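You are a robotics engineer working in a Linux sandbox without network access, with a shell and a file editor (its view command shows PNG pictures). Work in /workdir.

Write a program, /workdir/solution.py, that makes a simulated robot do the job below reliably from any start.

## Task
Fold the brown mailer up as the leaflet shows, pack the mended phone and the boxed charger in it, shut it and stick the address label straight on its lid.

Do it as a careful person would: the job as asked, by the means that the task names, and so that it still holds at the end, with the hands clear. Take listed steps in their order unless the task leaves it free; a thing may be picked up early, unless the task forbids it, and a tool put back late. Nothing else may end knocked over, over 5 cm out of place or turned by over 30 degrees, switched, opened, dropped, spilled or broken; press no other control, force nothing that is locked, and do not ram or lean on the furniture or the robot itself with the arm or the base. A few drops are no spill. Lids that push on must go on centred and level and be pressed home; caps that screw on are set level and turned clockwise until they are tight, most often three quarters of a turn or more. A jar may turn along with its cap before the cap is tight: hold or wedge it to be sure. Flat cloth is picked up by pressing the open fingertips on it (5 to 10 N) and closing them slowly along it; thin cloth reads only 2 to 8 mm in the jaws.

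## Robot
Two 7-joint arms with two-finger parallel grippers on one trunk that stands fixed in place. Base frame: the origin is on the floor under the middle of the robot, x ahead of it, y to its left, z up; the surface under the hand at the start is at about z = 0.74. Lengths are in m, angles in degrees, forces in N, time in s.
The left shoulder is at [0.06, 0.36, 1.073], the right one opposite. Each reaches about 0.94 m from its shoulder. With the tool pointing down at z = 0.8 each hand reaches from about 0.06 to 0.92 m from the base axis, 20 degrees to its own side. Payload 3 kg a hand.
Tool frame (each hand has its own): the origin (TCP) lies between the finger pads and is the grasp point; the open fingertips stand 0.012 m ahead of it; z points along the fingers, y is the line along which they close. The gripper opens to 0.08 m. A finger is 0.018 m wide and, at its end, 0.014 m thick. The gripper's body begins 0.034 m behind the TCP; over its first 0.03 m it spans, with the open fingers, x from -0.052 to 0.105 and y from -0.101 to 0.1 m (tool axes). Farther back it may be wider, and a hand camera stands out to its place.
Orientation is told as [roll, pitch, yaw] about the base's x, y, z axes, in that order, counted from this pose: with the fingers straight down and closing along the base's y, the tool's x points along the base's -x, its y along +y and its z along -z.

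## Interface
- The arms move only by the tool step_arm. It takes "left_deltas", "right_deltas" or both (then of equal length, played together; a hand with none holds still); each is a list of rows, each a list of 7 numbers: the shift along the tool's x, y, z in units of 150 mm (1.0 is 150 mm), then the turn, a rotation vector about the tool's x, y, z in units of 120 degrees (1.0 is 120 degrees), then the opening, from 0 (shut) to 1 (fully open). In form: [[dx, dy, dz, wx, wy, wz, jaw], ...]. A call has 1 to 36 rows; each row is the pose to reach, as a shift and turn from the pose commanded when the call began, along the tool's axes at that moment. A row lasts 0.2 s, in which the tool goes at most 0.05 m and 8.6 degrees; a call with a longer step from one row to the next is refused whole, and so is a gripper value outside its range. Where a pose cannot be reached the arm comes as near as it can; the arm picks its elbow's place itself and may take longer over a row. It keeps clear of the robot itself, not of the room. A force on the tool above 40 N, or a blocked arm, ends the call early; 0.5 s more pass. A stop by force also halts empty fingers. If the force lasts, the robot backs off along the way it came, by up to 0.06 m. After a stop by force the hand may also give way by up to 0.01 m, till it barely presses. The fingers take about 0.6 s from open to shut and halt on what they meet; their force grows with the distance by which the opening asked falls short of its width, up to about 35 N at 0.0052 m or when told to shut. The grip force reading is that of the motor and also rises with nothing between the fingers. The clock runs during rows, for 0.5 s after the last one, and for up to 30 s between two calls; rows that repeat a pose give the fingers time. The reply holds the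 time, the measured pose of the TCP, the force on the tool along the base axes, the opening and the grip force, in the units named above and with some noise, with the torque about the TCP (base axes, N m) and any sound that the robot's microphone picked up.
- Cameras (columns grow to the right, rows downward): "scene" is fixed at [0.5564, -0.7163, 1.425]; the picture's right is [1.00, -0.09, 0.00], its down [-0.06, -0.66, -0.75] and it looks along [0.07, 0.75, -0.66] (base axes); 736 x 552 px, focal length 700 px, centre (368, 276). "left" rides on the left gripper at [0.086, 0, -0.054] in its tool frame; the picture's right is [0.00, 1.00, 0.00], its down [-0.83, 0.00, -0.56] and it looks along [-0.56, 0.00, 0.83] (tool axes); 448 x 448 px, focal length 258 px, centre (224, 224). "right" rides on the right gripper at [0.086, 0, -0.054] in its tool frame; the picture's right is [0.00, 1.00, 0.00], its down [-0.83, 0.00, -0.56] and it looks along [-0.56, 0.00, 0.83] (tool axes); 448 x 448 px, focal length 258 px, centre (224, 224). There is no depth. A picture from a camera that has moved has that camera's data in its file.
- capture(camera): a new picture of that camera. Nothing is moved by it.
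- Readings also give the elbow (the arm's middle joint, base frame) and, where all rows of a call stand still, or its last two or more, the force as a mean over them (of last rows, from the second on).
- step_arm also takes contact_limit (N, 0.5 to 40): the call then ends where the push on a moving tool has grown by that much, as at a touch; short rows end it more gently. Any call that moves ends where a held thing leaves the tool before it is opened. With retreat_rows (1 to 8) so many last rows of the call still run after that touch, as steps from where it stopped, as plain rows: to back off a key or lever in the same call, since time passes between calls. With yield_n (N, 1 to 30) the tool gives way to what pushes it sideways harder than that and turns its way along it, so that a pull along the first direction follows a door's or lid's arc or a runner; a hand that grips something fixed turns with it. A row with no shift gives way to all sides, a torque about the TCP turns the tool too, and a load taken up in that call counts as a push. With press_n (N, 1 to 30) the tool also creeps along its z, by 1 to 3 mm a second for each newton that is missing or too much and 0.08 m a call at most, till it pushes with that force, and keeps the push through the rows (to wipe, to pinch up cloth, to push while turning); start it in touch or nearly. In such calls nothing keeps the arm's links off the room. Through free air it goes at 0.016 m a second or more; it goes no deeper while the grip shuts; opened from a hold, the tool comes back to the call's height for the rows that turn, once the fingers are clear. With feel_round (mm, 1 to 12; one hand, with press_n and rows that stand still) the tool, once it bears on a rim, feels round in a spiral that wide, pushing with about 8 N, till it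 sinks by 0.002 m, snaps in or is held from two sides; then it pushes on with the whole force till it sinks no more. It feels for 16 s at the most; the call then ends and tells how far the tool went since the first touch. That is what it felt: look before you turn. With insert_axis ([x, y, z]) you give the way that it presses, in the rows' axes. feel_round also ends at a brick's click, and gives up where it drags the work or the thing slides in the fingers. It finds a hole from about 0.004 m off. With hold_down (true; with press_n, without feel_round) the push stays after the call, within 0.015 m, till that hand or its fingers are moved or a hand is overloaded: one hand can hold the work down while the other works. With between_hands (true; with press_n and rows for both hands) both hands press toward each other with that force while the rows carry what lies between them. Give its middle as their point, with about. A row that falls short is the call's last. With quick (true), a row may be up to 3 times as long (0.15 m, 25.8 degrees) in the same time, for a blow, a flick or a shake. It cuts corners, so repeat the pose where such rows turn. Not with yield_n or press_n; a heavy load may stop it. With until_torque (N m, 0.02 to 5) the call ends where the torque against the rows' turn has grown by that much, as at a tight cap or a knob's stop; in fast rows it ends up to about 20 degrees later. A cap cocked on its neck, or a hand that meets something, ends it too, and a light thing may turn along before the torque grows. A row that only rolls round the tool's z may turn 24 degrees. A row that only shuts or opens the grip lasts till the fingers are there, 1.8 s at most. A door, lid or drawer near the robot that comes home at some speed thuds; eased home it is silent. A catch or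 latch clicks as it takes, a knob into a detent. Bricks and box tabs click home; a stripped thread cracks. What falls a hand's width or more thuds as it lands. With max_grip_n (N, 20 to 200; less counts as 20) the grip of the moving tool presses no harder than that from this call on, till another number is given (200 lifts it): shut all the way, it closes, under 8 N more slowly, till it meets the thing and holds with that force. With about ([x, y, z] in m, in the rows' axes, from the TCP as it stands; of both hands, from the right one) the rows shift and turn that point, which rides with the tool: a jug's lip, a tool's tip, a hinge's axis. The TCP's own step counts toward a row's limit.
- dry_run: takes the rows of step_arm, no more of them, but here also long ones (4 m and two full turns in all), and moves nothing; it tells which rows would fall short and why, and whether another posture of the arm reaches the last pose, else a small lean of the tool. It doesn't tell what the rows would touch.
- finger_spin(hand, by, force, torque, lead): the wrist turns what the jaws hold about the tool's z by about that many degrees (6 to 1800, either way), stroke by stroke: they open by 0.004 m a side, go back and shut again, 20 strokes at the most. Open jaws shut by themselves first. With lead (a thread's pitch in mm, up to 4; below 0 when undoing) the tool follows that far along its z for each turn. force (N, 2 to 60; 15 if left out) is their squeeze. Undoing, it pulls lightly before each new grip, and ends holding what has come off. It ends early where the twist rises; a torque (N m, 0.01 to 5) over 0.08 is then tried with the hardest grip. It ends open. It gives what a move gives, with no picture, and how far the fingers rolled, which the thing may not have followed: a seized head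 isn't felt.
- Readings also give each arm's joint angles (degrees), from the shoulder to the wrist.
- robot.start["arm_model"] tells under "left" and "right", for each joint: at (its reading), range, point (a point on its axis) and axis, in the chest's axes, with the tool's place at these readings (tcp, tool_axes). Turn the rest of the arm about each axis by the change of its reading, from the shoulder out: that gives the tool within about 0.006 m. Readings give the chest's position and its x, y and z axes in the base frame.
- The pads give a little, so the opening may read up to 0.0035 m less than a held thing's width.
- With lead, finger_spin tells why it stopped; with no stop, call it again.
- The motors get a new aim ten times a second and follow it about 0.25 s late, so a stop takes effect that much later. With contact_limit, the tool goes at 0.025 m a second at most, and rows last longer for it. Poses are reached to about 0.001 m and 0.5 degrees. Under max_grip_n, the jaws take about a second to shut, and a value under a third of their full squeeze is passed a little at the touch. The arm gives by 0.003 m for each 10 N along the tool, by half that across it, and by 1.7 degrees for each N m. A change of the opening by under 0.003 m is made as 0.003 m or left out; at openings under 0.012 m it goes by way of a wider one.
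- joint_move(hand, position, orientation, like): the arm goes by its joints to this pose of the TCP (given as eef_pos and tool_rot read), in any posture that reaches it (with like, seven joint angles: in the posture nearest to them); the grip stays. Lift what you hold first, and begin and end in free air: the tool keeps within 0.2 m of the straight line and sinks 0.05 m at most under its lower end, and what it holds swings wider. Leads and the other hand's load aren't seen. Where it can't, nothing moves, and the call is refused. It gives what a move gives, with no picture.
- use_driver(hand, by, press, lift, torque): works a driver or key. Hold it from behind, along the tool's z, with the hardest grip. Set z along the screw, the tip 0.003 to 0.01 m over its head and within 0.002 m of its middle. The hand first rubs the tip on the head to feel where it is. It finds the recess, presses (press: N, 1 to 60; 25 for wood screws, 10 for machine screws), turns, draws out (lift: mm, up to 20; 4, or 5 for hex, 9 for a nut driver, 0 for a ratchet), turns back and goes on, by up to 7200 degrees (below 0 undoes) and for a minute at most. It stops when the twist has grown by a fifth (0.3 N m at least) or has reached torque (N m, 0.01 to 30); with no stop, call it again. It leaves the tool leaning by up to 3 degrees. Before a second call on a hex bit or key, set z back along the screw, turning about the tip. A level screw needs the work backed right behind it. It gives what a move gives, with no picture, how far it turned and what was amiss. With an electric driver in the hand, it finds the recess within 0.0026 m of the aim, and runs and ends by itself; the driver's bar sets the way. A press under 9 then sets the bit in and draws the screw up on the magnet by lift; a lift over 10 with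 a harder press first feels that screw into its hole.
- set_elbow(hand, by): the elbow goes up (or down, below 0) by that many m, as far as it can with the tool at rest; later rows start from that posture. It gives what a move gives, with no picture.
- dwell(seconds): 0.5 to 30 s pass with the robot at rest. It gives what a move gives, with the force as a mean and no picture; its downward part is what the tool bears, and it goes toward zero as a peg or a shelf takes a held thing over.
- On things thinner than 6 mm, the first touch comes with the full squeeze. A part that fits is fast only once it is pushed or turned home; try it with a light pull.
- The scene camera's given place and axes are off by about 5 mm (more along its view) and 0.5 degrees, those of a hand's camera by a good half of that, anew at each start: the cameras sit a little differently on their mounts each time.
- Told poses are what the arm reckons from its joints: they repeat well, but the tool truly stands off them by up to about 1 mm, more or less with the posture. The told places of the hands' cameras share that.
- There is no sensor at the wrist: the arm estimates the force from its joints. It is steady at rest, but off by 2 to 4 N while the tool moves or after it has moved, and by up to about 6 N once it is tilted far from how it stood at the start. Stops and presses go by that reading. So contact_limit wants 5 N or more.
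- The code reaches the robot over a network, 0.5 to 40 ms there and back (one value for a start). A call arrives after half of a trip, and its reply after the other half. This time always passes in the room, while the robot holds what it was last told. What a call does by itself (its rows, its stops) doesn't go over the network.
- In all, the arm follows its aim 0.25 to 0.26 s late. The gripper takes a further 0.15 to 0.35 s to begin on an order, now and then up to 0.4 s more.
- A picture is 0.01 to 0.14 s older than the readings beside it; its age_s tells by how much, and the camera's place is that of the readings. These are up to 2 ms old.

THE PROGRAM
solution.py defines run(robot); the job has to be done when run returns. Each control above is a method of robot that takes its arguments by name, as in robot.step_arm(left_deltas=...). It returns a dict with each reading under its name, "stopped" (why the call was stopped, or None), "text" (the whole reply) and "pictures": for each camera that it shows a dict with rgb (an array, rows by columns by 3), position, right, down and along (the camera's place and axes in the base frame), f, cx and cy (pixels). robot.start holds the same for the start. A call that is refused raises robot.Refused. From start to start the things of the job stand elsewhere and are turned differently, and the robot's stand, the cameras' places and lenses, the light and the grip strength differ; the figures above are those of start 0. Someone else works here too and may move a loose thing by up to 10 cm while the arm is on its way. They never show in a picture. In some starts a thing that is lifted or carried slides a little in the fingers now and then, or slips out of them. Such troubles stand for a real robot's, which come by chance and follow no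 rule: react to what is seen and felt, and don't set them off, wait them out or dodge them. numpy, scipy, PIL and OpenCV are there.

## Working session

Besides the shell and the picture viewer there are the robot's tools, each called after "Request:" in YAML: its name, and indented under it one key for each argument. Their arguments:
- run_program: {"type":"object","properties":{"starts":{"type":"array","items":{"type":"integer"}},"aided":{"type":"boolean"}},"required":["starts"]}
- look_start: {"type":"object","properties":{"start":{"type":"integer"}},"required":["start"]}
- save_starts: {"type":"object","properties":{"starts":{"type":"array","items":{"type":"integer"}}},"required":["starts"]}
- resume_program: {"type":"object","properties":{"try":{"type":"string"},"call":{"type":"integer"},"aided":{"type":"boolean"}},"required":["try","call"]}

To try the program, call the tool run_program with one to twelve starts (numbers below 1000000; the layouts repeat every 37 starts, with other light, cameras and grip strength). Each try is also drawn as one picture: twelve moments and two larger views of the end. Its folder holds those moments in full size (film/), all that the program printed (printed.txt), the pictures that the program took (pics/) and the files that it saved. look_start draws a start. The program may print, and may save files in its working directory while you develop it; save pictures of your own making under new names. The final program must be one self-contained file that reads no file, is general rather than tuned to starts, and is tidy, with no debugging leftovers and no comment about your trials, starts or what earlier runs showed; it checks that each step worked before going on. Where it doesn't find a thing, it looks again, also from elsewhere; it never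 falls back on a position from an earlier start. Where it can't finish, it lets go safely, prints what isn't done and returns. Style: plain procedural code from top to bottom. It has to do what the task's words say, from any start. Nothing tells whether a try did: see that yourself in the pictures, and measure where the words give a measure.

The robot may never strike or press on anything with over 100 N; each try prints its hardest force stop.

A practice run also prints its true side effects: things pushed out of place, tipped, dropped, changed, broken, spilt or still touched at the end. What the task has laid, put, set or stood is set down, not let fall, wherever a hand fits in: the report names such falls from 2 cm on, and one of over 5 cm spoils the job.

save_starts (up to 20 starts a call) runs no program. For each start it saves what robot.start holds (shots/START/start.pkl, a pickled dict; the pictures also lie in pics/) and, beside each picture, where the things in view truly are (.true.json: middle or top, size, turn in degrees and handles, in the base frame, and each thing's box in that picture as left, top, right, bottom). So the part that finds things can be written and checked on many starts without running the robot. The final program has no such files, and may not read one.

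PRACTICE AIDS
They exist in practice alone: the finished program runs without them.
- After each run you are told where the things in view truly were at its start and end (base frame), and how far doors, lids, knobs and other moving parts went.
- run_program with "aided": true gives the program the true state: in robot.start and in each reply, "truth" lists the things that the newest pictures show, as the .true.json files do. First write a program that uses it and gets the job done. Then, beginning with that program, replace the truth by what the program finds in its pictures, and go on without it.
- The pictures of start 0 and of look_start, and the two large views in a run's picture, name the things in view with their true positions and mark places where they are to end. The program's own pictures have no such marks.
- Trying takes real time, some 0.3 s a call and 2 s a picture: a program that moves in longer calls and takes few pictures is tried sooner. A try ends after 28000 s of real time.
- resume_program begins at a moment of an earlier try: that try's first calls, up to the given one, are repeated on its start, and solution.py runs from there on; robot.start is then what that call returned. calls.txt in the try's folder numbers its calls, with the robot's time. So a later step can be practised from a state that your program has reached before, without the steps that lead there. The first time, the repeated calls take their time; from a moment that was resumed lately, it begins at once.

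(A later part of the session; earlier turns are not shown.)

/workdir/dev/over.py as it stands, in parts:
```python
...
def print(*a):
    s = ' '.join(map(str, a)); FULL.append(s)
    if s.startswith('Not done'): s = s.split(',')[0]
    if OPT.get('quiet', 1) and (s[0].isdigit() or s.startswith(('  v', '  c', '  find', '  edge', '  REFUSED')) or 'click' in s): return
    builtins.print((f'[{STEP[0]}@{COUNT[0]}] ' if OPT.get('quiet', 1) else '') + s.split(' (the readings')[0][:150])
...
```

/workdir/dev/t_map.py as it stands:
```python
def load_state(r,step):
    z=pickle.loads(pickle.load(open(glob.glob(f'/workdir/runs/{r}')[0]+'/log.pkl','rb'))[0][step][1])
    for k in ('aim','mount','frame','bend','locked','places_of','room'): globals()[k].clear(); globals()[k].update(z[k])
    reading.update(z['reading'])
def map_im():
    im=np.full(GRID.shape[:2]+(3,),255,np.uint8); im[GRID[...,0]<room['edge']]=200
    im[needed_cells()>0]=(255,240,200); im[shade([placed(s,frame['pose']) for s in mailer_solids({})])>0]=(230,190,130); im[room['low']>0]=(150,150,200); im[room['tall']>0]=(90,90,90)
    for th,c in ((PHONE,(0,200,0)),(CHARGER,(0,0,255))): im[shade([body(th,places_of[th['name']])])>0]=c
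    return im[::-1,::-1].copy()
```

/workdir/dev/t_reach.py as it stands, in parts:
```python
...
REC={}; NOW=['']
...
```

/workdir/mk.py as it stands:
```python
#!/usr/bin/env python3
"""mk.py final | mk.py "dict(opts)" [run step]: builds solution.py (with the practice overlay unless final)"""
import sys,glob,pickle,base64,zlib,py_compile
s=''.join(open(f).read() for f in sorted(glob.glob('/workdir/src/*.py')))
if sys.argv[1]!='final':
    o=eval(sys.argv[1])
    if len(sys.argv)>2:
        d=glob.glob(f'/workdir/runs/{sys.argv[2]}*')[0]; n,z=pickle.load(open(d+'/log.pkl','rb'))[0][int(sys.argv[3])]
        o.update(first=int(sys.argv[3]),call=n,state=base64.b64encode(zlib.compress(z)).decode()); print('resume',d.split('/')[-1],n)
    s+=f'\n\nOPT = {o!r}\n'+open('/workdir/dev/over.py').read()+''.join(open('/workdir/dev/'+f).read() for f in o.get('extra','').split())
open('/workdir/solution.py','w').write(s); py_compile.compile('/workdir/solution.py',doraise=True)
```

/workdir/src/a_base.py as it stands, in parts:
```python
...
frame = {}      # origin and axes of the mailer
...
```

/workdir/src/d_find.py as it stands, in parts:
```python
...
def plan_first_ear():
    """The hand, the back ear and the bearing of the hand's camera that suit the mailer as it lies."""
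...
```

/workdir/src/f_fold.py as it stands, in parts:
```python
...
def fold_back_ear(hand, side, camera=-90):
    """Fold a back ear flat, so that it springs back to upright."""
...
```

```bash
cd /workdir; cat > /tmp/a.py <<'P'
import sys,pickle; sys.argv=['x']; __name__='m'
exec(open('/workdir/dev/t_reach.py').read())
exec(open('/workdir/dev/t_map.py').read())
for d in sorted(glob.glob('/workdir/runs/066_*')):
    r=d.split('/')[-1]; load_state(r,2); o=plan_first_ear(); REC.clear(); NOW[0]='e'; fold_back_ear(*o); print(r,frame['pose'].round(),o,{k[1]:(round(min(v)),round(max(v))) for k,v in REC.items()})
P
python3 /tmp/a.py; ./mk.py "dict(strict=6,hush=1)"
```

```text
066_start1 [560.  35. 221.] (-1, -1, -90) {'r': (376, 461), 'l': (452, 642)}
066_start11 [ 640. -199.  247.] (1, 1, -90) {'l': (631, 683), 'r': (498, 555)}
066_start16 [639. -47. 170.] (1, -1, 90) {'l': (467, 534), 'r': (481, 674)}
066_start19 [ 419. -112.  262.] (1, 1, -90) {'l': (398, 417), 'r': (310, 389)}
066_start25 [454. -11. 290.] (1, 1, -90) {'l': (306, 377), 'r': (376, 503)}
066_start33 [603. -96. 257.] (-1, -1, -90) {'r': (424, 474), 'l': (545, 674)}
066_start34 [582.  34. 270.] (1, 1, -90) {'l': (455, 473), 'r': (497, 607)}
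066_start5 [ 569. -130.  231.] (-1, -1, -90) {'r': (323, 431), 'l': (538, 703)}
066_start6 [ 661. -154.  339.] (-1, -1, 90) {'r': (508, 700), 'l': (531, 639)}
066_start7 [703. 113. 114.] (1, -1, 90) {'l': (491, 515), 'r': (581, 638)}
```

Request:
run_program:
  starts: [19,1,34,16,0,2,3,4,8,9,10,12]
  aided: true

```text
start 19: the program ran to its end; ended at 1218 s after 689 calls; force stops 1, the hardest at 40 N; side effects: none; picture: runs/067_start19/film.png
truly, at the start (base frame, m): brown mailer middle [0.419, -0.113, 0.741], turned -98.0 degrees; mended phone middle [0.437, 0.142, 0.748], turned -76.0 degrees; brown mailer inside top [0.423, -0.114, 0.743], turned -98.0 degrees; boxed charger middle [0.646, 0.107, 0.749], turned 30.0 degrees; address label middle [0.384, -0.476, 0.815], turned -97.0 degrees; brown mailer right inner wall middle [0.394, -0.296, 0.741], turned to -0.0 degrees (shut 90.0, open 0.0); label feeder middle [0.429, -0.482, 0.777], turned -97.0 degrees; brown mailer right wall top middle [0.398, -0.264, 0.741], turned to -0.0 degrees (shut 90.0, open 0.0); brown mailer right back ear middle [0.482, -0.233, 0.741], turned to 0.0 degrees (shut 90.0, open 0.0); brown mailer right outer wall middle [0.402, -0.232, 0.741], turned to -0.0 degrees (shut 90.0, open 0.0); brown mailer right lid wing middle [0.563, -0.235, 0.741], turned to 0.0 degrees (shut 90.0, open 0.0); brown mailer right front ear middle [0.325, -0.212, 0.741], turned to -0.0 degrees (shut 90.0, open 0.0); brown mailer back wall middle [0.499, -0.124, 0.741], turned to -0.0 degrees (shut 90.0, open 0.0); brown mailer lid middle [0.577, -0.135, 0.741], turned to -0.0 degrees (shut 90.0, open 0.0); brown mailer left inner wall middle [0.443, 0.069,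 0.741], turned to 0.0 degrees (shut 90.0, open 0.0); brown mailer left back ear middle [0.512, -0.015, 0.741], turned to 0.0 degrees (shut 90.0, open 0.0)
truly, at the end (base frame, m): address label middle [0.477, -0.381, 0.743], turned 122.0 degrees; leaflet middle [0.824, 0.48, 0.873], turned -90.0 degrees; front shell middle [0.585, 0.362, 0.75], turned -90.0 degrees; keypad middle [0.565, 0.27, 0.756], turned -90.0 degrees; brown mailer right wall top middle [0.507, -0.195, 0.8], turned to 84.4 degrees (shut 90.0, open 0.0); parts rest middle [0.51, 0.315, 0.746], turned -90.0 degrees; earpiece middle [0.485, 0.27, 0.754], turned -90.0 degrees; brown mailer right lid wing middle [0.506, -0.184, 0.779], turned to 96.4 degrees (shut 90.0, open 0.0); brown mailer right outer wall middle [0.507, -0.198, 0.771], turned to 89.5 degrees (shut 90.0, open 0.0); brown mailer right inner wall middle [0.506, -0.191, 0.772], turned to 94.9 degrees (shut 90.0, open 0.0); label feeder middle [0.429, -0.482, 0.777], turned -97.0 degrees; main board middle [0.43, 0.365, 0.754], turned -90.0 degrees; brown mailer lid middle [0.5, -0.107, 0.8], turned to 88.4 degrees (shut 90.0, open 0.0)
truly, parts that move: brown mailer right inner wall turns from 90 (shut) to 0 (open) degrees: -0 at the start, -0 to 154.8 on the way, 94.9 at the end; brown mailer right wall top turns from 90 (shut) to 0 (open) degrees: -0 at the start, -1.3 to 89 on the way, 84.4 at the end; brown mailer right back ear turns from 90 (shut) to 0 (open) degrees: 0 at the start, 0 to 172 on the way, 89.5 at the end; brown mailer right outer wall turns from 90 (shut) to 0 (open) degrees: -0 at the start, -0.2 to 91.7 on the way, 89.5 at the end; brown mailer right lid wing turns from 90 (shut) to 0 (open) degrees: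 0 at the start, -3.1 to 172 on the way, 96.4 at the end; brown mailer right front ear turns from 90 (shut) to 0 (open) degrees: -0 at the start, -78.8 to 172 on the way, 89.4 at the end; brown mailer back wall turns from 90 (shut) to 0 (open) degrees: -0 at the start, -0.3 to 92.7 on the way, 91.2 at the end; brown mailer lid turns from 90 (shut) to 0 (open) degrees: -0 at the start, -103.8 to 88.4 on the way, 88.4 at the end
[5@118]   STOP@118 l tcp[-35,55,18] F[1,0,2] q[-23,81,65,107,-88,41,-1]
[5@118]   STOP@118 r tcp[30,-132,12] F[-0,0,0] q[-48,52,62,150,-91,44,-6]
[5@121] Could not lift the front wall: stopped in row 10 (right hand): the force on the tool passed its limit at 40 N
[23@583] Could not stick the label on: stopped in row 15 (right hand): the held thing left the tool; the commanded pose is now the measured one
[23@584]   @584 right hand out of reach, approached as far as the arm can: row 9 (row 9: the arm would meet the robot's body; short by 0.003 m and 0.0 degrees)
[23@586]   @586 right hand out of reach, approached as far as the arm can: row 1 (row 1: the arm would meet the robot's body; short by 0.004 m and 0.0 degrees)
[23@588]   @588 right hand out of reach, approached as far as the arm can: row 1 (row 1: the arm would meet the robot's body; short by 0.004 m and 0.0 degrees)
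[23@594]   NOT FOUND label [ 355. -431.  -90.] 0.72
[23@603]   NOT FOUND label [ 477. -381.  122.] 0.62
[23@607]   NOT FOUND label [ 477. -381.  122.] 0.6
[23@611]   NOT FOUND label [ 477. -381.  122.] 0.6
[23@611] Could not stick the label on: the label is nowhere to be seen
[23@619]   NOT FOUND label [ 477. -381.  122.] 0.71
[23@628]   NOT FOUND label [ 477. -381.  122.] 0.62
[23@632]   NOT FOUND label [ 477. -381.  122.] 0.61
[23@636]   NOT FOUND label [ 477. -381.  122.] 0.6
[23@636] Could not stick the label on: the label is nowhere to be seen
[23@644]   NOT FOUND label [ 477. -381.  122.] 0.71
[23@653]   NOT FOUND label [ 477. -381.  122.] 0.62
[23@657]   NOT FOUND label [ 477. -381.  122.] 0.6
[23@661]   NOT FOUND label [ 477. -381.  122.] 0.6
[23@661] Could not stick the label on: the label is nowhere to be seen
[23@669]   NOT FOUND label [ 477. -381.  122.] 0.71
[23@678]   NOT FOUND label [ 477. -381.  122.] 0.62
[23@682]   NOT FOUND label [ 477. -381.  122.] 0.61
[23@686]   NOT FOUND label [ 477. -381.  122.] 0.6
[23@686] Could not stick the label on: the label is nowhere to be seen
[23@687]    T rwto=84 rwi=96 rowa=90 riwa=95 li=88
[23@689] Not done: stick the label on
[23@689] real 1285 s

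start 1: the program ran to its end; ended at 1148 s after 633 calls; force stops 0; side effects: none; picture: runs/067_start1/film.png
truly, at the start (base frame, m): brown mailer middle [0.56, 0.035, 0.741], turned -138.0 degrees; mended phone middle [0.604, 0.222, 0.748], turned -102.0 degrees; brown mailer inside top [0.563, 0.032, 0.743], turned -138.0 degrees; boxed charger middle [0.828, 0.197, 0.749], turned 37.0 degrees; address label middle [0.502, -0.303, 0.815], turned -93.0 degrees; label feeder middle [0.547, -0.306, 0.777], turned -93.0 degrees; brown mailer right lid wing middle [0.591, -0.151, 0.741], turned to 0.0 degrees (shut 90.0, open 0.0); brown mailer tuck flap middle [0.716, -0.14, 0.741], turned to -0.0 degrees (shut 90.0, open 0.0); brown mailer left front ear middle [0.59, 0.167, 0.741], turned to -0.0 degrees (shut 90.0, open 0.0); brown mailer right back ear middle [0.53, -0.097, 0.741], turned to 0.0 degrees (shut 90.0, open 0.0); brown mailer lid middle [0.666, -0.084, 0.741], turned to -0.0 degrees (shut 90.0, open 0.0); earpiece middle [0.585, 0.37, 0.754], turned -90.0 degrees; brown mailer left outer wall middle [0.65, 0.115, 0.741], turned to -0.0 degrees (shut 90.0, open 0.0); brown mailer left wall top middle [0.674, 0.137, 0.741], turned to -0.0 degrees (shut 90.0, open 0.0); brown mailer front wall middle [0.507, 0.095, 0.741], turned to 0.0 degrees (shut 90.0, open 0.0); brown mailer left inner wall middle [0.698, 0.157, 0.741], turned to 0.0 degrees (shut 90.0, open 0.0)
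truly, at the end (base frame, m): address label middle [0.585, 0.059, 0.799], turned -76.0 degrees; brown mailer left wall top middle [0.56, 0.166, 0.8], turned to 85.9 degrees (shut 90.0, open 0.0); brown mailer right wall top middle [0.604, -0.004, 0.8], turned to 84.9 degrees (shut 90.0, open 0.0); brown mailer right lid wing middle [0.603, 0.006, 0.776], turned to 95.8 degrees (shut 90.0, open 0.0); brown mailer left lid wing middle [0.563, 0.156, 0.776], turned to 96.4 degrees (shut 90.0, open 0.0); brown mailer left outer wall middle [0.559, 0.169, 0.771], turned to 89.5 degrees (shut 90.0, open 0.0); brown mailer right inner wall middle [0.603, 0.0, 0.772], turned to 94.3 degrees (shut 90.0, open 0.0); brown mailer left inner wall middle [0.56, 0.162, 0.772], turned to 93.3 degrees (shut 90.0, open 0.0); brown mailer right outer wall middle [0.605, -0.007, 0.771], turned to 89.5 degrees (shut 90.0, open 0.0); brown mailer lid middle [0.582, 0.081, 0.797], turned to 91.5 degrees (shut 90.0, open 0.0); brown mailer front wall middle [0.532, 0.068, 0.77], turned to 89.3 degrees (shut 90.0, open 0.0); brown mailer tuck flap middle [0.535, 0.068, 0.769], turned to 88.1 degrees (shut 90.0, open 0.0); brown mailer back wall middle [0.631, 0.094, 0.771], turned to 91.2 degrees (shut 90.0, open 0.0); earpiece middle [0.585, 0.37, 0.754], turned -90.0 degrees; display module middle [0.51, 0.37, 0.754], turned 90.0 degrees; keypad middle [0.665, 0.37, 0.756], turned -90.0 degrees
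truly, parts that move: brown mailer right lid wing turns from 90 (shut) to 0 (open) degrees: 0 at the start, -1.3 to 172 on the way, 95.8 at the end; brown mailer tuck flap turns from 90 (shut) to 0 (open) degrees: -0 at the start, -2.3 to 125.9 on the way, 88.1 at the end; brown mailer left front ear turns from 90 (shut) to 0 (open) degrees: -0 at the start, -78.8 to 172 on the way, 89.4 at the end; brown mailer right back ear turns from 90 (shut) to 0 (open) degrees: 0 at the start, 0 to 172 on the way, 89.5 at the end; brown mailer lid turns from 90 (shut) to 0 (open) degrees: -0 at the start, -104.9 to 91.5 on the way, 91.5 at the end; brown mailer left outer wall turns from 90 (shut) to 0 (open) degrees: -0 at the start, -0.2 to 90.6 on the way, 89.5 at the end; brown mailer left wall top turns from 90 (shut) to 0 (open) degrees: -0 at the start, -0 to 88.7 on the way, 85.9 at the end; brown mailer front wall turns from 90 (shut) to 0 (open) degrees: 0 at the start, 0 to 163.2 on the way, 89.3 at the end
[24@633] The mailer is folded, packed, shut and labelled.
[24@633] real 1261 s

start 34: the program ran to its end; ended at 1167 s after 640 calls; force stops 0; side effects: none; picture: runs/067_start34/film.png
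truly, at the start (base frame, m): brown mailer middle [0.583, 0.034, 0.741], turned -90.0 degrees; mended phone middle [0.657, 0.289, 0.748], turned -148.0 degrees; brown mailer inside top [0.587, 0.034, 0.743], turned -90.0 degrees; boxed charger middle [0.833, 0.226, 0.749], turned 32.0 degrees; address label middle [0.734, -0.276, 0.815], turned -120.0 degrees; brown mailer right inner wall middle [0.583, -0.15, 0.741], turned to -0.0 degrees (shut 90.0, open 0.0); brown mailer right wall top middle [0.583, -0.119, 0.741], turned to -0.0 degrees (shut 90.0, open 0.0); brown mailer right outer wall middle [0.583, -0.086, 0.741], turned to -0.0 degrees (shut 90.0, open 0.0); display module middle [0.61, 0.42, 0.754], turned 90.0 degrees; brown mailer right front ear middle [0.504, -0.076, 0.741], turned to -0.0 degrees (shut 90.0, open 0.0); brown mailer right back ear middle [0.662, -0.076, 0.741], turned to 0.0 degrees (shut 90.0, open 0.0); label feeder middle [0.774, -0.298, 0.777], turned -120.0 degrees; brown mailer left inner wall middle [0.582, 0.218, 0.741], turned to 0.0 degrees (shut 90.0, open 0.0); earpiece middle [0.685, 0.42, 0.754], turned -90.0 degrees; brown mailer left wall top middle [0.582, 0.186, 0.741], turned to 0.0 degrees (shut 90.0, open 0.0); main board middle [0.63, 0.515, 0.754], turned -90.0 degrees
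truly, at the end (base frame, m): address label middle [0.638, 0.055, 0.799], turned -94.0 degrees; brown mailer left wall top middle [0.648, 0.165, 0.8], turned to 85.8 degrees (shut 90.0, open 0.0); brown mailer right wall top middle [0.637, -0.011, 0.8], turned to 84.2 degrees (shut 90.0, open 0.0); brown mailer left lid wing middle [0.648, 0.154, 0.776], turned to 95.1 degrees (shut 90.0, open 0.0); brown mailer right lid wing middle [0.639, 0.0, 0.776], turned to 96.2 degrees (shut 90.0, open 0.0); brown mailer left outer wall middle [0.648, 0.168, 0.771], turned to 89.5 degrees (shut 90.0, open 0.0); brown mailer left inner wall middle [0.648, 0.161, 0.772], turned to 93.5 degrees (shut 90.0, open 0.0); brown mailer right outer wall middle [0.637, -0.014, 0.771], turned to 89.5 degrees (shut 90.0, open 0.0); brown mailer right inner wall middle [0.638, -0.007, 0.772], turned to 95.0 degrees (shut 90.0, open 0.0); brown mailer lid middle [0.643, 0.077, 0.797], turned to 91.5 degrees (shut 90.0, open 0.0); brown mailer front wall middle [0.591, 0.08, 0.77], turned to 89.3 degrees (shut 90.0, open 0.0); brown mailer tuck flap middle [0.594, 0.08, 0.769], turned to 88.1 degrees (shut 90.0, open 0.0); brown mailer back wall middle [0.693, 0.074, 0.771], turned to 91.2 degrees (shut 90.0, open 0.0); display module middle [0.61, 0.42, 0.754], turned 90.0 degrees; keypad middle [0.765, 0.42, 0.756], turned -90.0 degrees; label feeder middle [0.774, -0.298, 0.777], turned -120.0 degrees
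truly, parts that move: brown mailer right inner wall turns from 90 (shut) to 0 (open) degrees: -0 at the start, -0 to 154.9 on the way, 95 at the end; brown mailer right wall top turns from 90 (shut) to 0 (open) degrees: -0 at the start, -0 to 89.2 on the way, 84.2 at the end; brown mailer right outer wall turns from 90 (shut) to 0 (open) degrees: -0 at the start, -0.3 to 90.5 on the way, 89.5 at the end; brown mailer right front ear turns from 90 (shut) to 0 (open) degrees: -0 at the start, -78.8 to 172 on the way, 89.4 at the end; brown mailer right back ear turns from 90 (shut) to 0 (open) degrees: 0 at the start, 0 to 172 on the way, 89.5 at the end; brown mailer left inner wall turns from 90 (shut) to 0 (open) degrees: 0 at the start, 0 to 154.6 on the way, 93.5 at the end; brown mailer left wall top turns from 90 (shut) to 0 (open) degrees: 0 at the start, 0 to 89.1 on the way, 85.8 at the end; brown mailer left outer wall turns from 90 (shut) to 0 (open) degrees: -0 at the start, -0.2 to 90.6 on the way, 89.5 at the end
[24@640] The mailer is folded, packed, shut and labelled.
[24@640] real 1284 s

start 16: the program ran to its end; ended at 1179 s after 656 calls; force stops 0; side effects: none; picture: runs/067_start16/film.png
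truly, at the start (base frame, m): brown mailer middle [0.638, -0.045, 0.741], turned 170.0 degrees; mended phone middle [0.582, 0.139, 0.748], turned 95.0 degrees; brown mailer inside top [0.637, -0.049, 0.743], turned 170.0 degrees; boxed charger middle [0.761, 0.146, 0.749], turned 29.0 degrees; address label middle [0.642, -0.434, 0.815], turned -72.0 degrees; label feeder middle [0.684, -0.42, 0.777], turned -72.0 degrees; brown mailer tuck flap middle [0.599, -0.277, 0.741], turned to -0.0 degrees (shut 90.0, open 0.0); brown mailer lid middle [0.611, -0.203, 0.741], turned to -0.0 degrees (shut 90.0, open 0.0); brown mailer right lid wing middle [0.512, -0.186, 0.741], turned to 0.0 degrees (shut 90.0, open 0.0); brown mailer left lid wing middle [0.71, -0.22, 0.741], turned to 0.0 degrees (shut 90.0, open 0.0); brown mailer back wall middle [0.624, -0.125, 0.741], turned to -0.0 degrees (shut 90.0, open 0.0); brown mailer right back ear middle [0.516, -0.105, 0.741], turned to 0.0 degrees (shut 90.0, open 0.0); brown mailer front wall middle [0.651, 0.034, 0.741], turned to 0.0 degrees (shut 90.0, open 0.0); keypad middle [0.665, 0.32, 0.756], turned -90.0 degrees; brown mailer left back ear middle [0.733, -0.142, 0.741], turned to 0.0 degrees (shut 90.0, open 0.0); earpiece middle [0.585, 0.32, 0.754], turned -90.0 degrees
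truly, at the end (base frame, m): address label middle [0.539, -0.042, 0.799], turned -93.0 degrees; brown mailer left wall top middle [0.546, 0.069, 0.8], turned to 86.3 degrees (shut 90.0, open 0.0); brown mailer right wall top middle [0.536, -0.106, 0.8], turned to 84.0 degrees (shut 90.0, open 0.0); brown mailer left lid wing middle [0.547, 0.058, 0.776], turned to 95.7 degrees (shut 90.0, open 0.0); brown mailer right lid wing middle [0.538, -0.096, 0.776], turned to 95.6 degrees (shut 90.0, open 0.0); brown mailer left outer wall middle [0.546, 0.072, 0.771], turned to 89.5 degrees (shut 90.0, open 0.0); brown mailer left inner wall middle [0.546, 0.065, 0.772], turned to 93.0 degrees (shut 90.0, open 0.0); brown mailer right outer wall middle [0.536, -0.11, 0.771], turned to 89.5 degrees (shut 90.0, open 0.0); brown mailer right inner wall middle [0.537, -0.103, 0.772], turned to 95.2 degrees (shut 90.0, open 0.0); brown mailer lid middle [0.542, -0.019, 0.797], turned to 91.5 degrees (shut 90.0, open 0.0); brown mailer front wall middle [0.489, -0.016, 0.77], turned to 89.3 degrees (shut 90.0, open 0.0); brown mailer tuck flap middle [0.492, -0.016, 0.769], turned to 88.1 degrees (shut 90.0, open 0.0); brown mailer back wall middle [0.592, -0.022, 0.771], turned to 91.2 degrees (shut 90.0, open 0.0); display module middle [0.51, 0.32, 0.754], turned 90.0 degrees; keypad middle [0.665, 0.32, 0.756], turned -90.0 degrees; parts rest middle [0.61, 0.365, 0.746], turned -90.0 degrees
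truly, parts that move: brown mailer tuck flap turns from 90 (shut) to 0 (open) degrees: -0 at the start, -4.8 to 125.2 on the way, 88.1 at the end; brown mailer lid turns from 90 (shut) to 0 (open) degrees: -0 at the start, -103.8 to 91.5 on the way, 91.5 at the end; brown mailer right lid wing turns from 90 (shut) to 0 (open) degrees: 0 at the start, -1.4 to 172 on the way, 95.6 at the end; brown mailer left lid wing turns from 90 (shut) to 0 (open) degrees: 0 at the start, 0 to 172 on the way, 95.7 at the end; brown mailer back wall turns from 90 (shut) to 0 (open) degrees: -0 at the start, -0.2 to 92.8 on the way, 91.2 at the end; brown mailer right back ear turns from 90 (shut) to 0 (open) degrees: 0 at the start, 0 to 172 on the way, 89.5 at the end; brown mailer front wall turns from 90 (shut) to 0 (open) degrees: 0 at the start, 0 to 163.8 on the way, 89.3 at the end; brown mailer left back ear turns from 90 (shut) to 0 (open) degrees: 0 at the start, 0 to 172 on the way, 89.5 at the end
[23@585] Could not stick the label on: the label is not in the fingers
[23@598]   NOT FOUND label [ 653. -430.  -72.] 0.29
[24@656] The mailer is folded, packed, shut and labelled.
[24@656] real 1229 s

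start 0: the program ran to its end; ended at 1155 s after 630 calls; force stops 0; side effects: none; picture: runs/067_start0/film.png
truly, at the start (base frame, m): brown mailer middle [0.581, -0.056, 0.741], turned -66.0 degrees; mended phone middle [0.752, 0.208, 0.748], turned 139.0 degrees; brown mailer inside top [0.584, -0.055, 0.743], turned -66.0 degrees; boxed charger middle [0.518, 0.295, 0.749], turned -17.0 degrees; address label middle [0.704, -0.329, 0.815], turned -78.0 degrees; brown mailer right wall top middle [0.642, -0.196, 0.741], turned to -0.0 degrees (shut 90.0, open 0.0); brown mailer right inner wall middle [0.655, -0.224, 0.741], turned to -0.0 degrees (shut 90.0, open 0.0); brown mailer right outer wall middle [0.629, -0.166, 0.741], turned to -0.0 degrees (shut 90.0, open 0.0); brown mailer right front ear middle [0.553, -0.189, 0.741], turned to -0.0 degrees (shut 90.0, open 0.0); label feeder middle [0.748, -0.32, 0.777], turned -78.0 degrees; brown mailer right back ear middle [0.697, -0.125, 0.741], turned to 0.0 degrees (shut 90.0, open 0.0); brown mailer front wall middle [0.507, -0.089, 0.741], turned to 0.0 degrees (shut 90.0, open 0.0); brown mailer right lid wing middle [0.767, -0.084, 0.741], turned to 0.0 degrees (shut 90.0, open 0.0); brown mailer back wall middle [0.655, -0.024, 0.741], turned to -0.0 degrees (shut 90.0, open 0.0); brown mailer left inner wall middle [0.506, 0.112, 0.741], turned to -0.0 degrees (shut 90.0, open 0.0); display module middle [0.51, 0.42, 0.754], turned 90.0 degrees
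truly, at the end (base frame, m): address label middle [0.564, -0.007, 0.799], turned -89.0 degrees; brown mailer left wall top middle [0.566, 0.103, 0.8], turned to 85.8 degrees (shut 90.0, open 0.0); brown mailer right wall top middle [0.569, -0.073, 0.8], turned to 84.2 degrees (shut 90.0, open 0.0); brown mailer left lid wing middle [0.567, 0.092, 0.776], turned to 96.2 degrees (shut 90.0, open 0.0); brown mailer right lid wing middle [0.57, -0.062, 0.776], turned to 96.6 degrees (shut 90.0, open 0.0); brown mailer left outer wall middle [0.566, 0.106, 0.771], turned to 89.5 degrees (shut 90.0, open 0.0); brown mailer left inner wall middle [0.566, 0.099, 0.772], turned to 93.5 degrees (shut 90.0, open 0.0); brown mailer right outer wall middle [0.569, -0.076, 0.771], turned to 89.5 degrees (shut 90.0, open 0.0); brown mailer right inner wall middle [0.569, -0.069, 0.772], turned to 95.0 degrees (shut 90.0, open 0.0); brown mailer lid middle [0.568, 0.015, 0.797], turned to 91.5 degrees (shut 90.0, open 0.0); brown mailer front wall middle [0.516, 0.014, 0.77], turned to 89.3 degrees (shut 90.0, open 0.0); brown mailer tuck flap middle [0.519, 0.014, 0.769], turned to 88.1 degrees (shut 90.0, open 0.0); brown mailer back wall middle [0.618, 0.016, 0.771], turned to 91.2 degrees (shut 90.0, open 0.0); label feeder middle [0.748, -0.321, 0.777], turned -78.0 degrees; display module middle [0.51, 0.42, 0.754], turned 90.0 degrees; keypad middle [0.665, 0.42, 0.756], turned -90.0 degrees
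truly, parts that move: brown mailer right wall top turns from 90 (shut) to 0 (open) degrees: -0 at the start, -0 to 88.9 on the way, 84.2 at the end; brown mailer right inner wall turns from 90 (shut) to 0 (open) degrees: -0 at the start, -0 to 154.8 on the way, 95 at the end; brown mailer right outer wall turns from 90 (shut) to 0 (open) degrees: -0 at the start, -0.2 to 90.6 on the way, 89.5 at the end; brown mailer right front ear turns from 90 (shut) to 0 (open) degrees: -0 at the start, -78.8 to 172 on the way, 89.4 at the end; brown mailer right back ear turns from 90 (shut) to 0 (open) degrees: 0 at the start, 0 to 172 on the way, 89.5 at the end; brown mailer front wall turns from 90 (shut) to 0 (open) degrees: 0 at the start, 0 to 163.6 on the way, 89.3 at the end; brown mailer right lid wing turns from 90 (shut) to 0 (open) degrees: 0 at the start, -1.4 to 172 on the way, 96.6 at the end; brown mailer back wall turns from 90 (shut) to 0 (open) degrees: -0 at the start, -0.1 to 92.8 on the way, 91.2 at the end
[24@630] The mailer is folded, packed, shut and labelled.
[24@630] real 1278 s

start 2: the program ran to its end; ended at 1160 s after 655 calls; force stops 1, the hardest at 40 N; side effects: none; picture: runs/067_start2/film.png
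truly, at the start (base frame, m): brown mailer middle [0.515, -0.114, 0.741], turned -87.0 degrees; mended phone middle [0.464, 0.164, 0.748], turned -140.0 degrees; brown mailer inside top [0.519, -0.114, 0.743], turned -87.0 degrees; boxed charger middle [0.675, 0.098, 0.749], turned -34.0 degrees; address label middle [0.684, -0.37, 0.815], turned -94.0 degrees; brown mailer right inner wall middle [0.524, -0.298, 0.741], turned to -0.0 degrees (shut 90.0, open 0.0); brown mailer right wall top middle [0.522, -0.266, 0.741], turned to -0.0 degrees (shut 90.0, open 0.0); brown mailer right outer wall middle [0.521, -0.234, 0.741], turned to -0.0 degrees (shut 90.0, open 0.0); label feeder middle [0.729, -0.374, 0.777], turned -94.0 degrees; brown mailer right back ear middle [0.599, -0.22, 0.741], turned to 0.0 degrees (shut 90.0, open 0.0); keypad middle [0.615, 0.37, 0.756], turned -90.0 degrees; brown mailer right front ear middle [0.441, -0.228, 0.741], turned to -0.0 degrees (shut 90.0, open 0.0); brown mailer right lid wing middle [0.68, -0.207, 0.741], turned to 0.0 degrees (shut 90.0, open 0.0); brown mailer left lid wing middle [0.67, -0.006, 0.741], turned to 0.0 degrees (shut 90.0, open 0.0); brown mailer left inner wall middle [0.507, 0.07, 0.741], turned to -0.0 degrees (shut 90.0, open 0.0); brown mailer left back ear middle [0.589, -0.001, 0.741], turned to 0.0 degrees (shut 90.0, open 0.0)
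truly, at the end (base frame, m): address label middle [0.496, -0.04, 0.799], turned -94.0 degrees; brown mailer right wall top middle [0.495, -0.104, 0.8], turned to 84.7 degrees (shut 90.0, open 0.0); brown mailer left wall top middle [0.505, 0.071, 0.8], turned to 86.3 degrees (shut 90.0, open 0.0); brown mailer right lid wing middle [0.496, -0.094, 0.776], turned to 95.3 degrees (shut 90.0, open 0.0); brown mailer left lid wing middle [0.506, 0.06, 0.776], turned to 96.2 degrees (shut 90.0, open 0.0); brown mailer right outer wall middle [0.494, -0.107, 0.771], turned to 89.5 degrees (shut 90.0, open 0.0); brown mailer right inner wall middle [0.495, -0.1, 0.772], turned to 94.5 degrees (shut 90.0, open 0.0); brown mailer left outer wall middle [0.506, 0.074, 0.771], turned to 89.5 degrees (shut 90.0, open 0.0); brown mailer left inner wall middle [0.505, 0.067, 0.772], turned to 92.9 degrees (shut 90.0, open 0.0); brown mailer lid middle [0.5, -0.017, 0.797], turned to 91.5 degrees (shut 90.0, open 0.0); brown mailer front wall middle [0.448, -0.013, 0.77], turned to 89.3 degrees (shut 90.0, open 0.0); brown mailer tuck flap middle [0.451, -0.014, 0.769], turned to 88.1 degrees (shut 90.0, open 0.0); brown mailer back wall middle [0.551, -0.02, 0.771], turned to 91.2 degrees (shut 90.0, open 0.0); display module middle [0.46, 0.37, 0.754], turned 90.0 degrees; keypad middle [0.615, 0.37, 0.756], turned -90.0 degrees; label feeder middle [0.729, -0.374, 0.777], turned -94.0 degrees
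truly, parts that move: brown mailer right inner wall turns from 90 (shut) to 0 (open) degrees: -0 at the start, -0 to 155 on the way, 94.5 at the end; brown mailer right wall top turns from 90 (shut) to 0 (open) degrees: -0 at the start, -0 to 89.3 on the way, 84.7 at the end; brown mailer right outer wall turns from 90 (shut) to 0 (open) degrees: -0 at the start, -0.3 to 90.6 on the way, 89.5 at the end; brown mailer right back ear turns from 90 (shut) to 0 (open) degrees: 0 at the start, 0 to 172 on the way, 89.5 at the end; brown mailer right front ear turns from 90 (shut) to 0 (open) degrees: -0 at the start, -78.8 to 172 on the way, 89.4 at the end; brown mailer right lid wing turns from 90 (shut) to 0 (open) degrees: 0 at the start, -3.1 to 172 on the way, 95.3 at the end; brown mailer left lid wing turns from 90 (shut) to 0 (open) degrees: 0 at the start, 0 to 172 on the way, 96.2 at the end; brown mailer left inner wall turns from 90 (shut) to 0 (open) degrees: -0 at the start, -0 to 154.7 on the way, 92.9 at the end
[5@131]   STOP@131 l tcp[-35,54,18] F[-0,-1,3] q[-34,78,63,114,-81,39,-18]
[5@131]   STOP@131 r tcp[30,-132,12] F[-0,-1,0] q[-26,51,58,139,-82,42,9]
[5@134] Could not lift the front wall: stopped in row 10 (right hand): the force on the tool passed its limit at 40 N
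[24@655] The mailer is folded, packed, shut and labelled.
[24@655] real 1222 s

start 3: the program ran to its end; ended at 1104 s after 619 calls; force stops 0; side effects: none; picture: runs/067_start3/film.png
truly, at the start (base frame, m): brown mailer middle [0.493, -0.096, 0.741], turned -59.0 degrees; mended phone middle [0.536, 0.194, 0.748], turned -104.0 degrees; brown mailer inside top [0.496, -0.093, 0.743], turned -59.0 degrees; boxed charger middle [0.756, 0.147, 0.749], turned 36.0 degrees; address label middle [0.648, -0.375, 0.815], turned -91.0 degrees; brown mailer right inner wall middle [0.588, -0.253, 0.741], turned to -0.0 degrees (shut 90.0, open 0.0); brown mailer right wall top middle [0.572, -0.226, 0.741], turned to -0.0 degrees (shut 90.0, open 0.0); brown mailer left lid wing middle [0.577, 0.073, 0.741], turned to 0.0 degrees (shut 90.0, open 0.0); brown mailer right outer wall middle [0.555, -0.198, 0.741], turned to -0.0 degrees (shut 90.0, open 0.0); brown mailer right front ear middle [0.482, -0.231, 0.741], turned to -0.0 degrees (shut 90.0, open 0.0); label feeder middle [0.693, -0.376, 0.777], turned -91.0 degrees; keypad middle [0.615, 0.32, 0.756], turned -90.0 degrees; brown mailer tuck flap middle [0.693, 0.026, 0.741], turned to -0.0 degrees (shut 90.0, open 0.0); brown mailer right back ear middle [0.618, -0.148, 0.741], turned to 0.0 degrees (shut 90.0, open 0.0); earpiece middle [0.535, 0.32, 0.754], turned -90.0 degrees; brown mailer left back ear middle [0.503, 0.039, 0.741], turned to 0.0 degrees (shut 90.0, open 0.0)
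truly, at the end (base frame, m): address label middle [0.513, -0.039, 0.799], turned -92.0 degrees; brown mailer left wall top middle [0.517, 0.071, 0.8], turned to 86.3 degrees (shut 90.0, open 0.0); brown mailer right wall top middle [0.513, -0.104, 0.8], turned to 84.2 degrees (shut 90.0, open 0.0); brown mailer left lid wing middle [0.518, 0.061, 0.776], turned to 95.3 degrees (shut 90.0, open 0.0); brown mailer right lid wing middle [0.514, -0.094, 0.776], turned to 96.1 degrees (shut 90.0, open 0.0); brown mailer left outer wall middle [0.517, 0.075, 0.771], turned to 89.5 degrees (shut 90.0, open 0.0); brown mailer left inner wall middle [0.517, 0.068, 0.772], turned to 93.0 degrees (shut 90.0, open 0.0); brown mailer right outer wall middle [0.513, -0.107, 0.771], turned to 89.5 degrees (shut 90.0, open 0.0); brown mailer right inner wall middle [0.513, -0.1, 0.772], turned to 95.1 degrees (shut 90.0, open 0.0); brown mailer lid middle [0.515, -0.016, 0.797], turned to 91.5 degrees (shut 90.0, open 0.0); brown mailer front wall middle [0.463, -0.015, 0.77], turned to 89.3 degrees (shut 90.0, open 0.0); brown mailer tuck flap middle [0.466, -0.015, 0.769], turned to 88.1 degrees (shut 90.0, open 0.0); brown mailer back wall middle [0.566, -0.017, 0.771], turned to 91.2 degrees (shut 90.0, open 0.0); display module middle [0.46, 0.32, 0.754], turned 90.0 degrees; keypad middle [0.615, 0.32, 0.756], turned -90.0 degrees; parts rest middle [0.56, 0.365, 0.746], turned -90.0 degrees
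truly, parts that move: brown mailer right inner wall turns from 90 (shut) to 0 (open) degrees: -0 at the start, -0 to 154.9 on the way, 95.1 at the end; brown mailer right wall top turns from 90 (shut) to 0 (open) degrees: -0 at the start, -0 to 89.1 on the way, 84.2 at the end; brown mailer left lid wing turns from 90 (shut) to 0 (open) degrees: 0 at the start, 0 to 172 on the way, 95.3 at the end; brown mailer right outer wall turns from 90 (shut) to 0 (open) degrees: -0 at the start, -0.3 to 90.6 on the way, 89.5 at the end; brown mailer right front ear turns from 90 (shut) to 0 (open) degrees: -0 at the start, -78.8 to 172 on the way, 89.4 at the end; brown mailer tuck flap turns from 90 (shut) to 0 (open) degrees: -0 at the start, -5 to 125.5 on the way, 88.1 at the end; brown mailer right back ear turns from 90 (shut) to 0 (open) degrees: 0 at the start, 0 to 172 on the way, 89.5 at the end; brown mailer left back ear turns from 90 (shut) to 0 (open) degrees: 0 at the start, 0 to 172 on the way, 89.5 at the end
[24@619] The mailer is folded, packed, shut and labelled.
[24@619] real 1189 s

start 4: the program ran to its end; ended at 456 s after 276 calls; force stops 6, the hardest at 42 N; side effects: parcel front is still touched; parcel back is still touched; parcel lid is still touched; picture: runs/067_start4/film.png
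truly, at the start (base frame, m): brown mailer middle [0.479, 0.057, 0.741], turned -85.0 degrees; mended phone middle [0.52, 0.332, 0.748], turned 98.0 degrees; brown mailer inside top [0.483, 0.057, 0.743], turned -85.0 degrees; boxed charger middle [0.719, 0.254, 0.749], turned -60.0 degrees; address label middle [0.659, -0.254, 0.815], turned -70.0 degrees; label feeder middle [0.702, -0.238, 0.777], turned -70.0 degrees; brown mailer right back ear middle [0.567, -0.046, 0.741], turned to 0.0 degrees (shut 90.0, open 0.0); brown mailer right lid wing middle [0.646, -0.03, 0.741], turned to 0.0 degrees (shut 90.0, open 0.0); brown mailer right inner wall middle [0.494, -0.126, 0.741], turned to -0.0 degrees (shut 90.0, open 0.0); brown mailer right wall top middle [0.491, -0.095, 0.741], turned to -0.0 degrees (shut 90.0, open 0.0); brown mailer left inner wall middle [0.464, 0.24, 0.741], turned to -0.0 degrees (shut 90.0, open 0.0); brown mailer right outer wall middle [0.489, -0.063, 0.741], turned to -0.0 degrees (shut 90.0, open 0.0); brown mailer left wall top middle [0.466, 0.209, 0.741], turned to -0.0 degrees (shut 90.0, open 0.0); brown mailer left back ear middle [0.549, 0.173, 0.741], turned to 0.0 degrees (shut 90.0, open 0.0); earpiece middle [0.535, 0.47, 0.754], turned -90.0 degrees; brown mailer left outer wall middle [0.469, 0.176, 0.741], turned to -0.0 degrees (shut 90.0, open 0.0)
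truly, at the end (base frame, m): brown mailer middle [0.547, 0.076, 0.741], turned -83.0 degrees; mended phone middle [0.522, 0.366, 0.748], turned 99.0 degrees; brown mailer inside top [0.551, 0.076, 0.743], turned -83.0 degrees; boxed charger middle [0.719, 0.3, 0.749], turned -60.0 degrees; address label middle [0.659, -0.254, 0.815], turned -70.0 degrees; brown mailer front wall middle [0.523, 0.073, 0.752], turned to 159.6 degrees (shut 90.0, open 0.0); brown mailer back wall middle [0.627, 0.086, 0.741], turned to 0.0 degrees (shut 90.0, open 0.0); brown mailer lid middle [0.706, 0.095, 0.741], turned to -0.0 degrees (shut 90.0, open 0.0); brown mailer left back ear middle [0.615, 0.173, 0.764], turned to 87.5 degrees (shut 90.0, open 0.0); brown mailer right front ear middle [0.526, -0.021, 0.771], turned to -73.2 degrees (shut 90.0, open 0.0); brown mailer left lid wing middle [0.694, 0.195, 0.742], turned to 0.8 degrees (shut 90.0, open 0.0); brown mailer right outer wall middle [0.562, -0.043, 0.742], turned to 0.4 degrees (shut 90.0, open 0.0); brown mailer right back ear middle [0.637, -0.002, 0.764], turned to 87.5 degrees (shut 90.0, open 0.0); brown mailer left front ear middle [0.503, 0.165, 0.771], turned to -73.2 degrees (shut 90.0, open 0.0); brown mailer tuck flap middle [0.78, 0.105, 0.742], turned to 0.3 degrees (shut 90.0, open 0.0); brown mailer left outer wall middle [0.533, 0.195, 0.742], turned to 0.1 degrees (shut 90.0, open 0.0)
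truly, parts that move: brown mailer right back ear turns from 90 (shut) to 0 (open) degrees: 0 at the start, 0 to 172 on the way, 87.5 at the end; brown mailer right lid wing turns from 90 (shut) to 0 (open) degrees: 0 at the start, 0 to 1.2 on the way, 1 at the end; brown mailer right inner wall turns from 90 (shut) to 0 (open) degrees: -0 at the start, -0.1 to -0 on the way, -0.1 at the end; brown mailer right wall top turns from 90 (shut) to 0 (open) degrees: -0 at the start, -0 to 0.8 on the way, 0.3 at the end; brown mailer left inner wall turns from 90 (shut) to 0 (open) degrees: -0 at the start, -0.1 to -0 on the way, -0.1 at the end; brown mailer right outer wall turns from 90 (shut) to 0 (open) degrees: -0 at the start, -0.1 to 0.6 on the way, 0.4 at the end; brown mailer left wall top turns from 90 (shut) to 0 (open) degrees: -0 at the start, -0 to 0.7 on the way, 0.3 at the end; brown mailer left back ear turns from 90 (shut) to 0 (open) degrees: 0 at the start, 0 to 172 on the way, 87.5 at the end
[6@153]   STOP@153 l tcp[-43,124,18] F[1,1,3] q[-43,74,61,112,-70,39,-36]
[6@153]   STOP@153 r tcp[27,-19,28] F[2,-4,8] q[-14,63,60,114,-73,54,-3]
[6@156] Could not fold the front wall: stopped in row 29 (right hand): the force on the tool passed its limit at 41 N
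[6@177]   STOP@177 l tcp[-41,121,18] F[-0,-1,4] q[-42,75,61,110,-70,39,-34]
[6@177]   STOP@177 r tcp[29,-15,30] F[-1,1,8] q[-14,64,60,110,-73,55,-8]
[6@180] Could not fold the front wall: stopped in row 22 (right hand): the force on the tool passed its limit at 40 N
[6@200]   STOP@200 l tcp[-42,121,18] F[-1,-1,6] q[-43,76,62,109,-71,40,-34]
[6@200]   STOP@200 r tcp[28,-15,31] F[-3,3,5] q[-14,64,61,110,-74,55,-8]
[6@203] Could not fold the front wall: stopped in row 14 (right hand): the force on the tool passed its limit at 40 N
[6@223]   STOP@223 l tcp[-41,122,18] F[1,1,2] q[-42,77,62,107,-71,41,-34]
[6@223]   STOP@223 r tcp[28,-20,27] F[-1,-2,1] q[-14,65,60,108,-72,56,-12]
[6@226] Could not fold the front wall: stopped in row 14 (right hand): the force on the tool passed its limit at 40 N
[6@247]   STOP@247 l tcp[-41,122,18] F[-0,-0,4] q[-42,77,62,105,-70,41,-34]
[6@247]   STOP@247 r tcp[30,-18,28] F[-2,2,5] q[-13,66,60,106,-72,56,-16]
[6@250] Could not fold the front wall: stopped in row 12 (right hand): the force on the tool passed its limit at 42 N
[6@270]   STOP@270 l tcp[-40,121,18] F[-1,-1,4] q[-41,78,62,104,-70,41,-34]
[6@270]   STOP@270 r tcp[28,-18,28] F[-1,1,3] q[-13,66,60,104,-71,57,-18]
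[6@273] Could not fold the front wall: stopped in row 18 (right hand): the force on the tool passed its limit at 40 N
[6@274]    T fwa=160 lbea=88 rfea=-73 rbea=88 lfea=-73
[6@276] Not done: fold the front wall
[6@276] real 500 s

start 8: the program ran to its end; ended at 1140 s after 624 calls; force stops 0; side effects: none; picture: runs/067_start8/film.png
truly, at the start (base frame, m): brown mailer middle [0.521, -0.092, 0.741], turned -80.0 degrees; mended phone middle [0.464, 0.195, 0.748], turned -169.0 degrees; brown mailer inside top [0.525, -0.092, 0.743], turned -80.0 degrees; boxed charger middle [0.599, 0.167, 0.749], turned 50.0 degrees; address label middle [0.651, -0.333, 0.815], turned -117.0 degrees; brown mailer right front ear middle [0.461, -0.214, 0.741], turned to -0.0 degrees (shut 90.0, open 0.0); brown mailer right outer wall middle [0.541, -0.211, 0.741], turned to -0.0 degrees (shut 90.0, open 0.0); brown mailer right wall top middle [0.546, -0.243, 0.741], turned to -0.0 degrees (shut 90.0, open 0.0); brown mailer right inner wall middle [0.552, -0.274, 0.741], turned to -0.0 degrees (shut 90.0, open 0.0); brown mailer front wall middle [0.442, -0.106, 0.741], turned to 0.0 degrees (shut 90.0, open 0.0); brown mailer right back ear middle [0.617, -0.188, 0.741], turned to 0.0 degrees (shut 90.0, open 0.0); brown mailer back wall middle [0.6, -0.079, 0.741], turned to -0.0 degrees (shut 90.0, open 0.0); brown mailer right lid wing middle [0.695, -0.165, 0.741], turned to 0.0 degrees (shut 90.0, open 0.0); label feeder middle [0.691, -0.354, 0.777], turned -117.0 degrees; brown mailer left front ear middle [0.424, 0.003, 0.741], turned to -0.0 degrees (shut 90.0, open 0.0); keypad middle [0.615, 0.32, 0.756], turned -90.0 degrees
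truly, at the end (base frame, m): address label middle [0.522, -0.039, 0.799], turned -91.0 degrees; brown mailer left wall top middle [0.523, 0.073, 0.8], turned to 86.1 degrees (shut 90.0, open 0.0); brown mailer right wall top middle [0.521, -0.103, 0.8], turned to 83.2 degrees (shut 90.0, open 0.0); brown mailer left lid wing middle [0.524, 0.063, 0.776], turned to 95.5 degrees (shut 90.0, open 0.0); brown mailer right lid wing middle [0.522, -0.092, 0.776], turned to 96.1 degrees (shut 90.0, open 0.0); brown mailer left outer wall middle [0.523, 0.076, 0.771], turned to 89.5 degrees (shut 90.0, open 0.0); brown mailer left inner wall middle [0.523, 0.069, 0.772], turned to 93.1 degrees (shut 90.0, open 0.0); brown mailer right outer wall middle [0.521, -0.106, 0.771], turned to 89.6 degrees (shut 90.0, open 0.0); brown mailer right inner wall middle [0.521, -0.099, 0.772], turned to 96.1 degrees (shut 90.0, open 0.0); brown mailer lid middle [0.522, -0.015, 0.797], turned to 91.5 degrees (shut 90.0, open 0.0); brown mailer front wall middle [0.47, -0.014, 0.77], turned to 89.3 degrees (shut 90.0, open 0.0); brown mailer tuck flap middle [0.473, -0.014, 0.769], turned to 88.1 degrees (shut 90.0, open 0.0); brown mailer back wall middle [0.573, -0.015, 0.771], turned to 91.2 degrees (shut 90.0, open 0.0); display module middle [0.46, 0.32, 0.754], turned 90.0 degrees; keypad middle [0.615, 0.32, 0.756], turned -90.0 degrees; label feeder middle [0.691, -0.353, 0.777], turned -117.0 degrees
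truly, parts that move: brown mailer right front ear turns from 90 (shut) to 0 (open) degrees: -0 at the start, -78.8 to 172 on the way, 89.5 at the end; brown mailer right outer wall turns from 90 (shut) to 0 (open) degrees: -0 at the start, -0.3 to 90.5 on the way, 89.6 at the end; brown mailer right wall top turns from 90 (shut) to 0 (open) degrees: -0 at the start, -0 to 86.9 on the way, 83.2 at the end; brown mailer right inner wall turns from 90 (shut) to 0 (open) degrees: -0 at the start, -0 to 155 on the way, 96.1 at the end; brown mailer front wall turns from 90 (shut) to 0 (open) degrees: 0 at the start, 0 to 163.5 on the way, 89.3 at the end; brown mailer right back ear turns from 90 (shut) to 0 (open) degrees: 0 at the start, 0 to 172 on the way, 89.5 at the end; brown mailer back wall turns from 90 (shut) to 0 (open) degrees: -0 at the start, -0.2 to 92.8 on the way, 91.2 at the end; brown mailer right lid wing turns from 90 (shut) to 0 (open) degrees: 0 at the start, -3.1 to 172 on the way, 96.1 at the end
[24@624] The mailer is folded, packed, shut and labelled.
[24@624] real 1209 s

start 9: the program ran to its end; ended at 1162 s after 640 calls; force stops 0; side effects: none; picture: runs/067_start9/film.png
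truly, at the start (base frame, m): brown mailer middle [0.587, -0.108, 0.741], turned -101.0 degrees; mended phone middle [0.55, 0.211, 0.748], turned -123.0 degrees; brown mailer inside top [0.591, -0.109, 0.743], turned -101.0 degrees; boxed charger middle [0.791, 0.109, 0.749], turned 11.0 degrees; address label middle [0.599, -0.434, 0.815], turned -67.0 degrees; earpiece middle [0.635, 0.32, 0.754], turned -90.0 degrees; display module middle [0.56, 0.32, 0.754], turned 90.0 degrees; keypad middle [0.715, 0.32, 0.756], turned -90.0 degrees; parts rest middle [0.66, 0.365, 0.746], turned -90.0 degrees; brown mailer left inner wall middle [0.624, 0.072, 0.741], turned to -0.0 degrees (shut 90.0, open 0.0); main board middle [0.58, 0.415, 0.754], turned -90.0 degrees; brown mailer left wall top middle [0.618, 0.041, 0.741], turned to -0.0 degrees (shut 90.0, open 0.0); front shell middle [0.735, 0.412, 0.75], turned -90.0 degrees; brown mailer left outer wall middle [0.611, 0.01, 0.741], turned to -0.0 degrees (shut 90.0, open 0.0); brown mailer right inner wall middle [0.551, -0.288, 0.741], turned to -0.0 degrees (shut 90.0, open 0.0); brown mailer right front ear middle [0.488, -0.2, 0.741], turned to -0.0 degrees (shut 90.0, open 0.0)
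truly, at the end (base frame, m): address label middle [0.598, -0.014, 0.799], turned -89.0 degrees; brown mailer left wall top middle [0.596, 0.096, 0.8], turned to 87.0 degrees (shut 90.0, open 0.0); brown mailer right wall top middle [0.602, -0.08, 0.8], turned to 84.3 degrees (shut 90.0, open 0.0); brown mailer left lid wing middle [0.598, 0.086, 0.776], turned to 95.7 degrees (shut 90.0, open 0.0); brown mailer right lid wing middle [0.603, -0.069, 0.776], turned to 96.4 degrees (shut 90.0, open 0.0); brown mailer left outer wall middle [0.596, 0.099, 0.771], turned to 89.5 degrees (shut 90.0, open 0.0); brown mailer left inner wall middle [0.596, 0.092, 0.772], turned to 92.2 degrees (shut 90.0, open 0.0); brown mailer right outer wall middle [0.602, -0.083, 0.771], turned to 89.5 degrees (shut 90.0, open 0.0); brown mailer right inner wall middle [0.602, -0.076, 0.772], turned to 95.0 degrees (shut 90.0, open 0.0); brown mailer lid middle [0.6, 0.008, 0.797], turned to 91.5 degrees (shut 90.0, open 0.0); brown mailer front wall middle [0.547, 0.006, 0.77], turned to 89.3 degrees (shut 90.0, open 0.0); brown mailer tuck flap middle [0.55, 0.006, 0.769], turned to 88.1 degrees (shut 90.0, open 0.0); brown mailer back wall middle [0.65, 0.01, 0.771], turned to 91.2 degrees (shut 90.0, open 0.0); display module middle [0.56, 0.32, 0.754], turned 90.0 degrees; keypad middle [0.715, 0.32, 0.756], turned -90.0 degrees; parts rest middle [0.66, 0.365, 0.746], turned -90.0 degrees
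truly, parts that move: brown mailer left inner wall turns from 90 (shut) to 0 (open) degrees: -0 at the start, -0 to 154.7 on the way, 92.2 at the end; brown mailer left wall top turns from 90 (shut) to 0 (open) degrees: -0 at the start, -0 to 89.8 on the way, 87 at the end; brown mailer left outer wall turns from 90 (shut) to 0 (open) degrees: -0 at the start, -0.1 to 90.5 on the way, 89.5 at the end; brown mailer right inner wall turns from 90 (shut) to 0 (open) degrees: -0 at the start, -0 to 154.9 on the way, 95 at the end; brown mailer right front ear turns from 90 (shut) to 0 (open) degrees: -0 at the start, -78.8 to 172 on the way, 89.4 at the end; brown mailer right wall top turns from 90 (shut) to 0 (open) degrees: -0 at the start, -0 to 88.8 on the way, 84.3 at the end; brown mailer right outer wall turns from 90 (shut) to 0 (open) degrees: -0 at the start, -0.3 to 90.6 on the way, 89.5 at the end; brown mailer right back ear turns from 90 (shut) to 0 (open) degrees: 0 at the start, 0 to 172 on the way, 89.4 at the end
[24@640] The mailer is folded, packed, shut and labelled.
[24@640] real 1237 s

start 10: the program ran to its end; ended at 1259 s after 703 calls; force stops 3, the hardest at 41 N; side effects: none; picture: runs/067_start10/film.png
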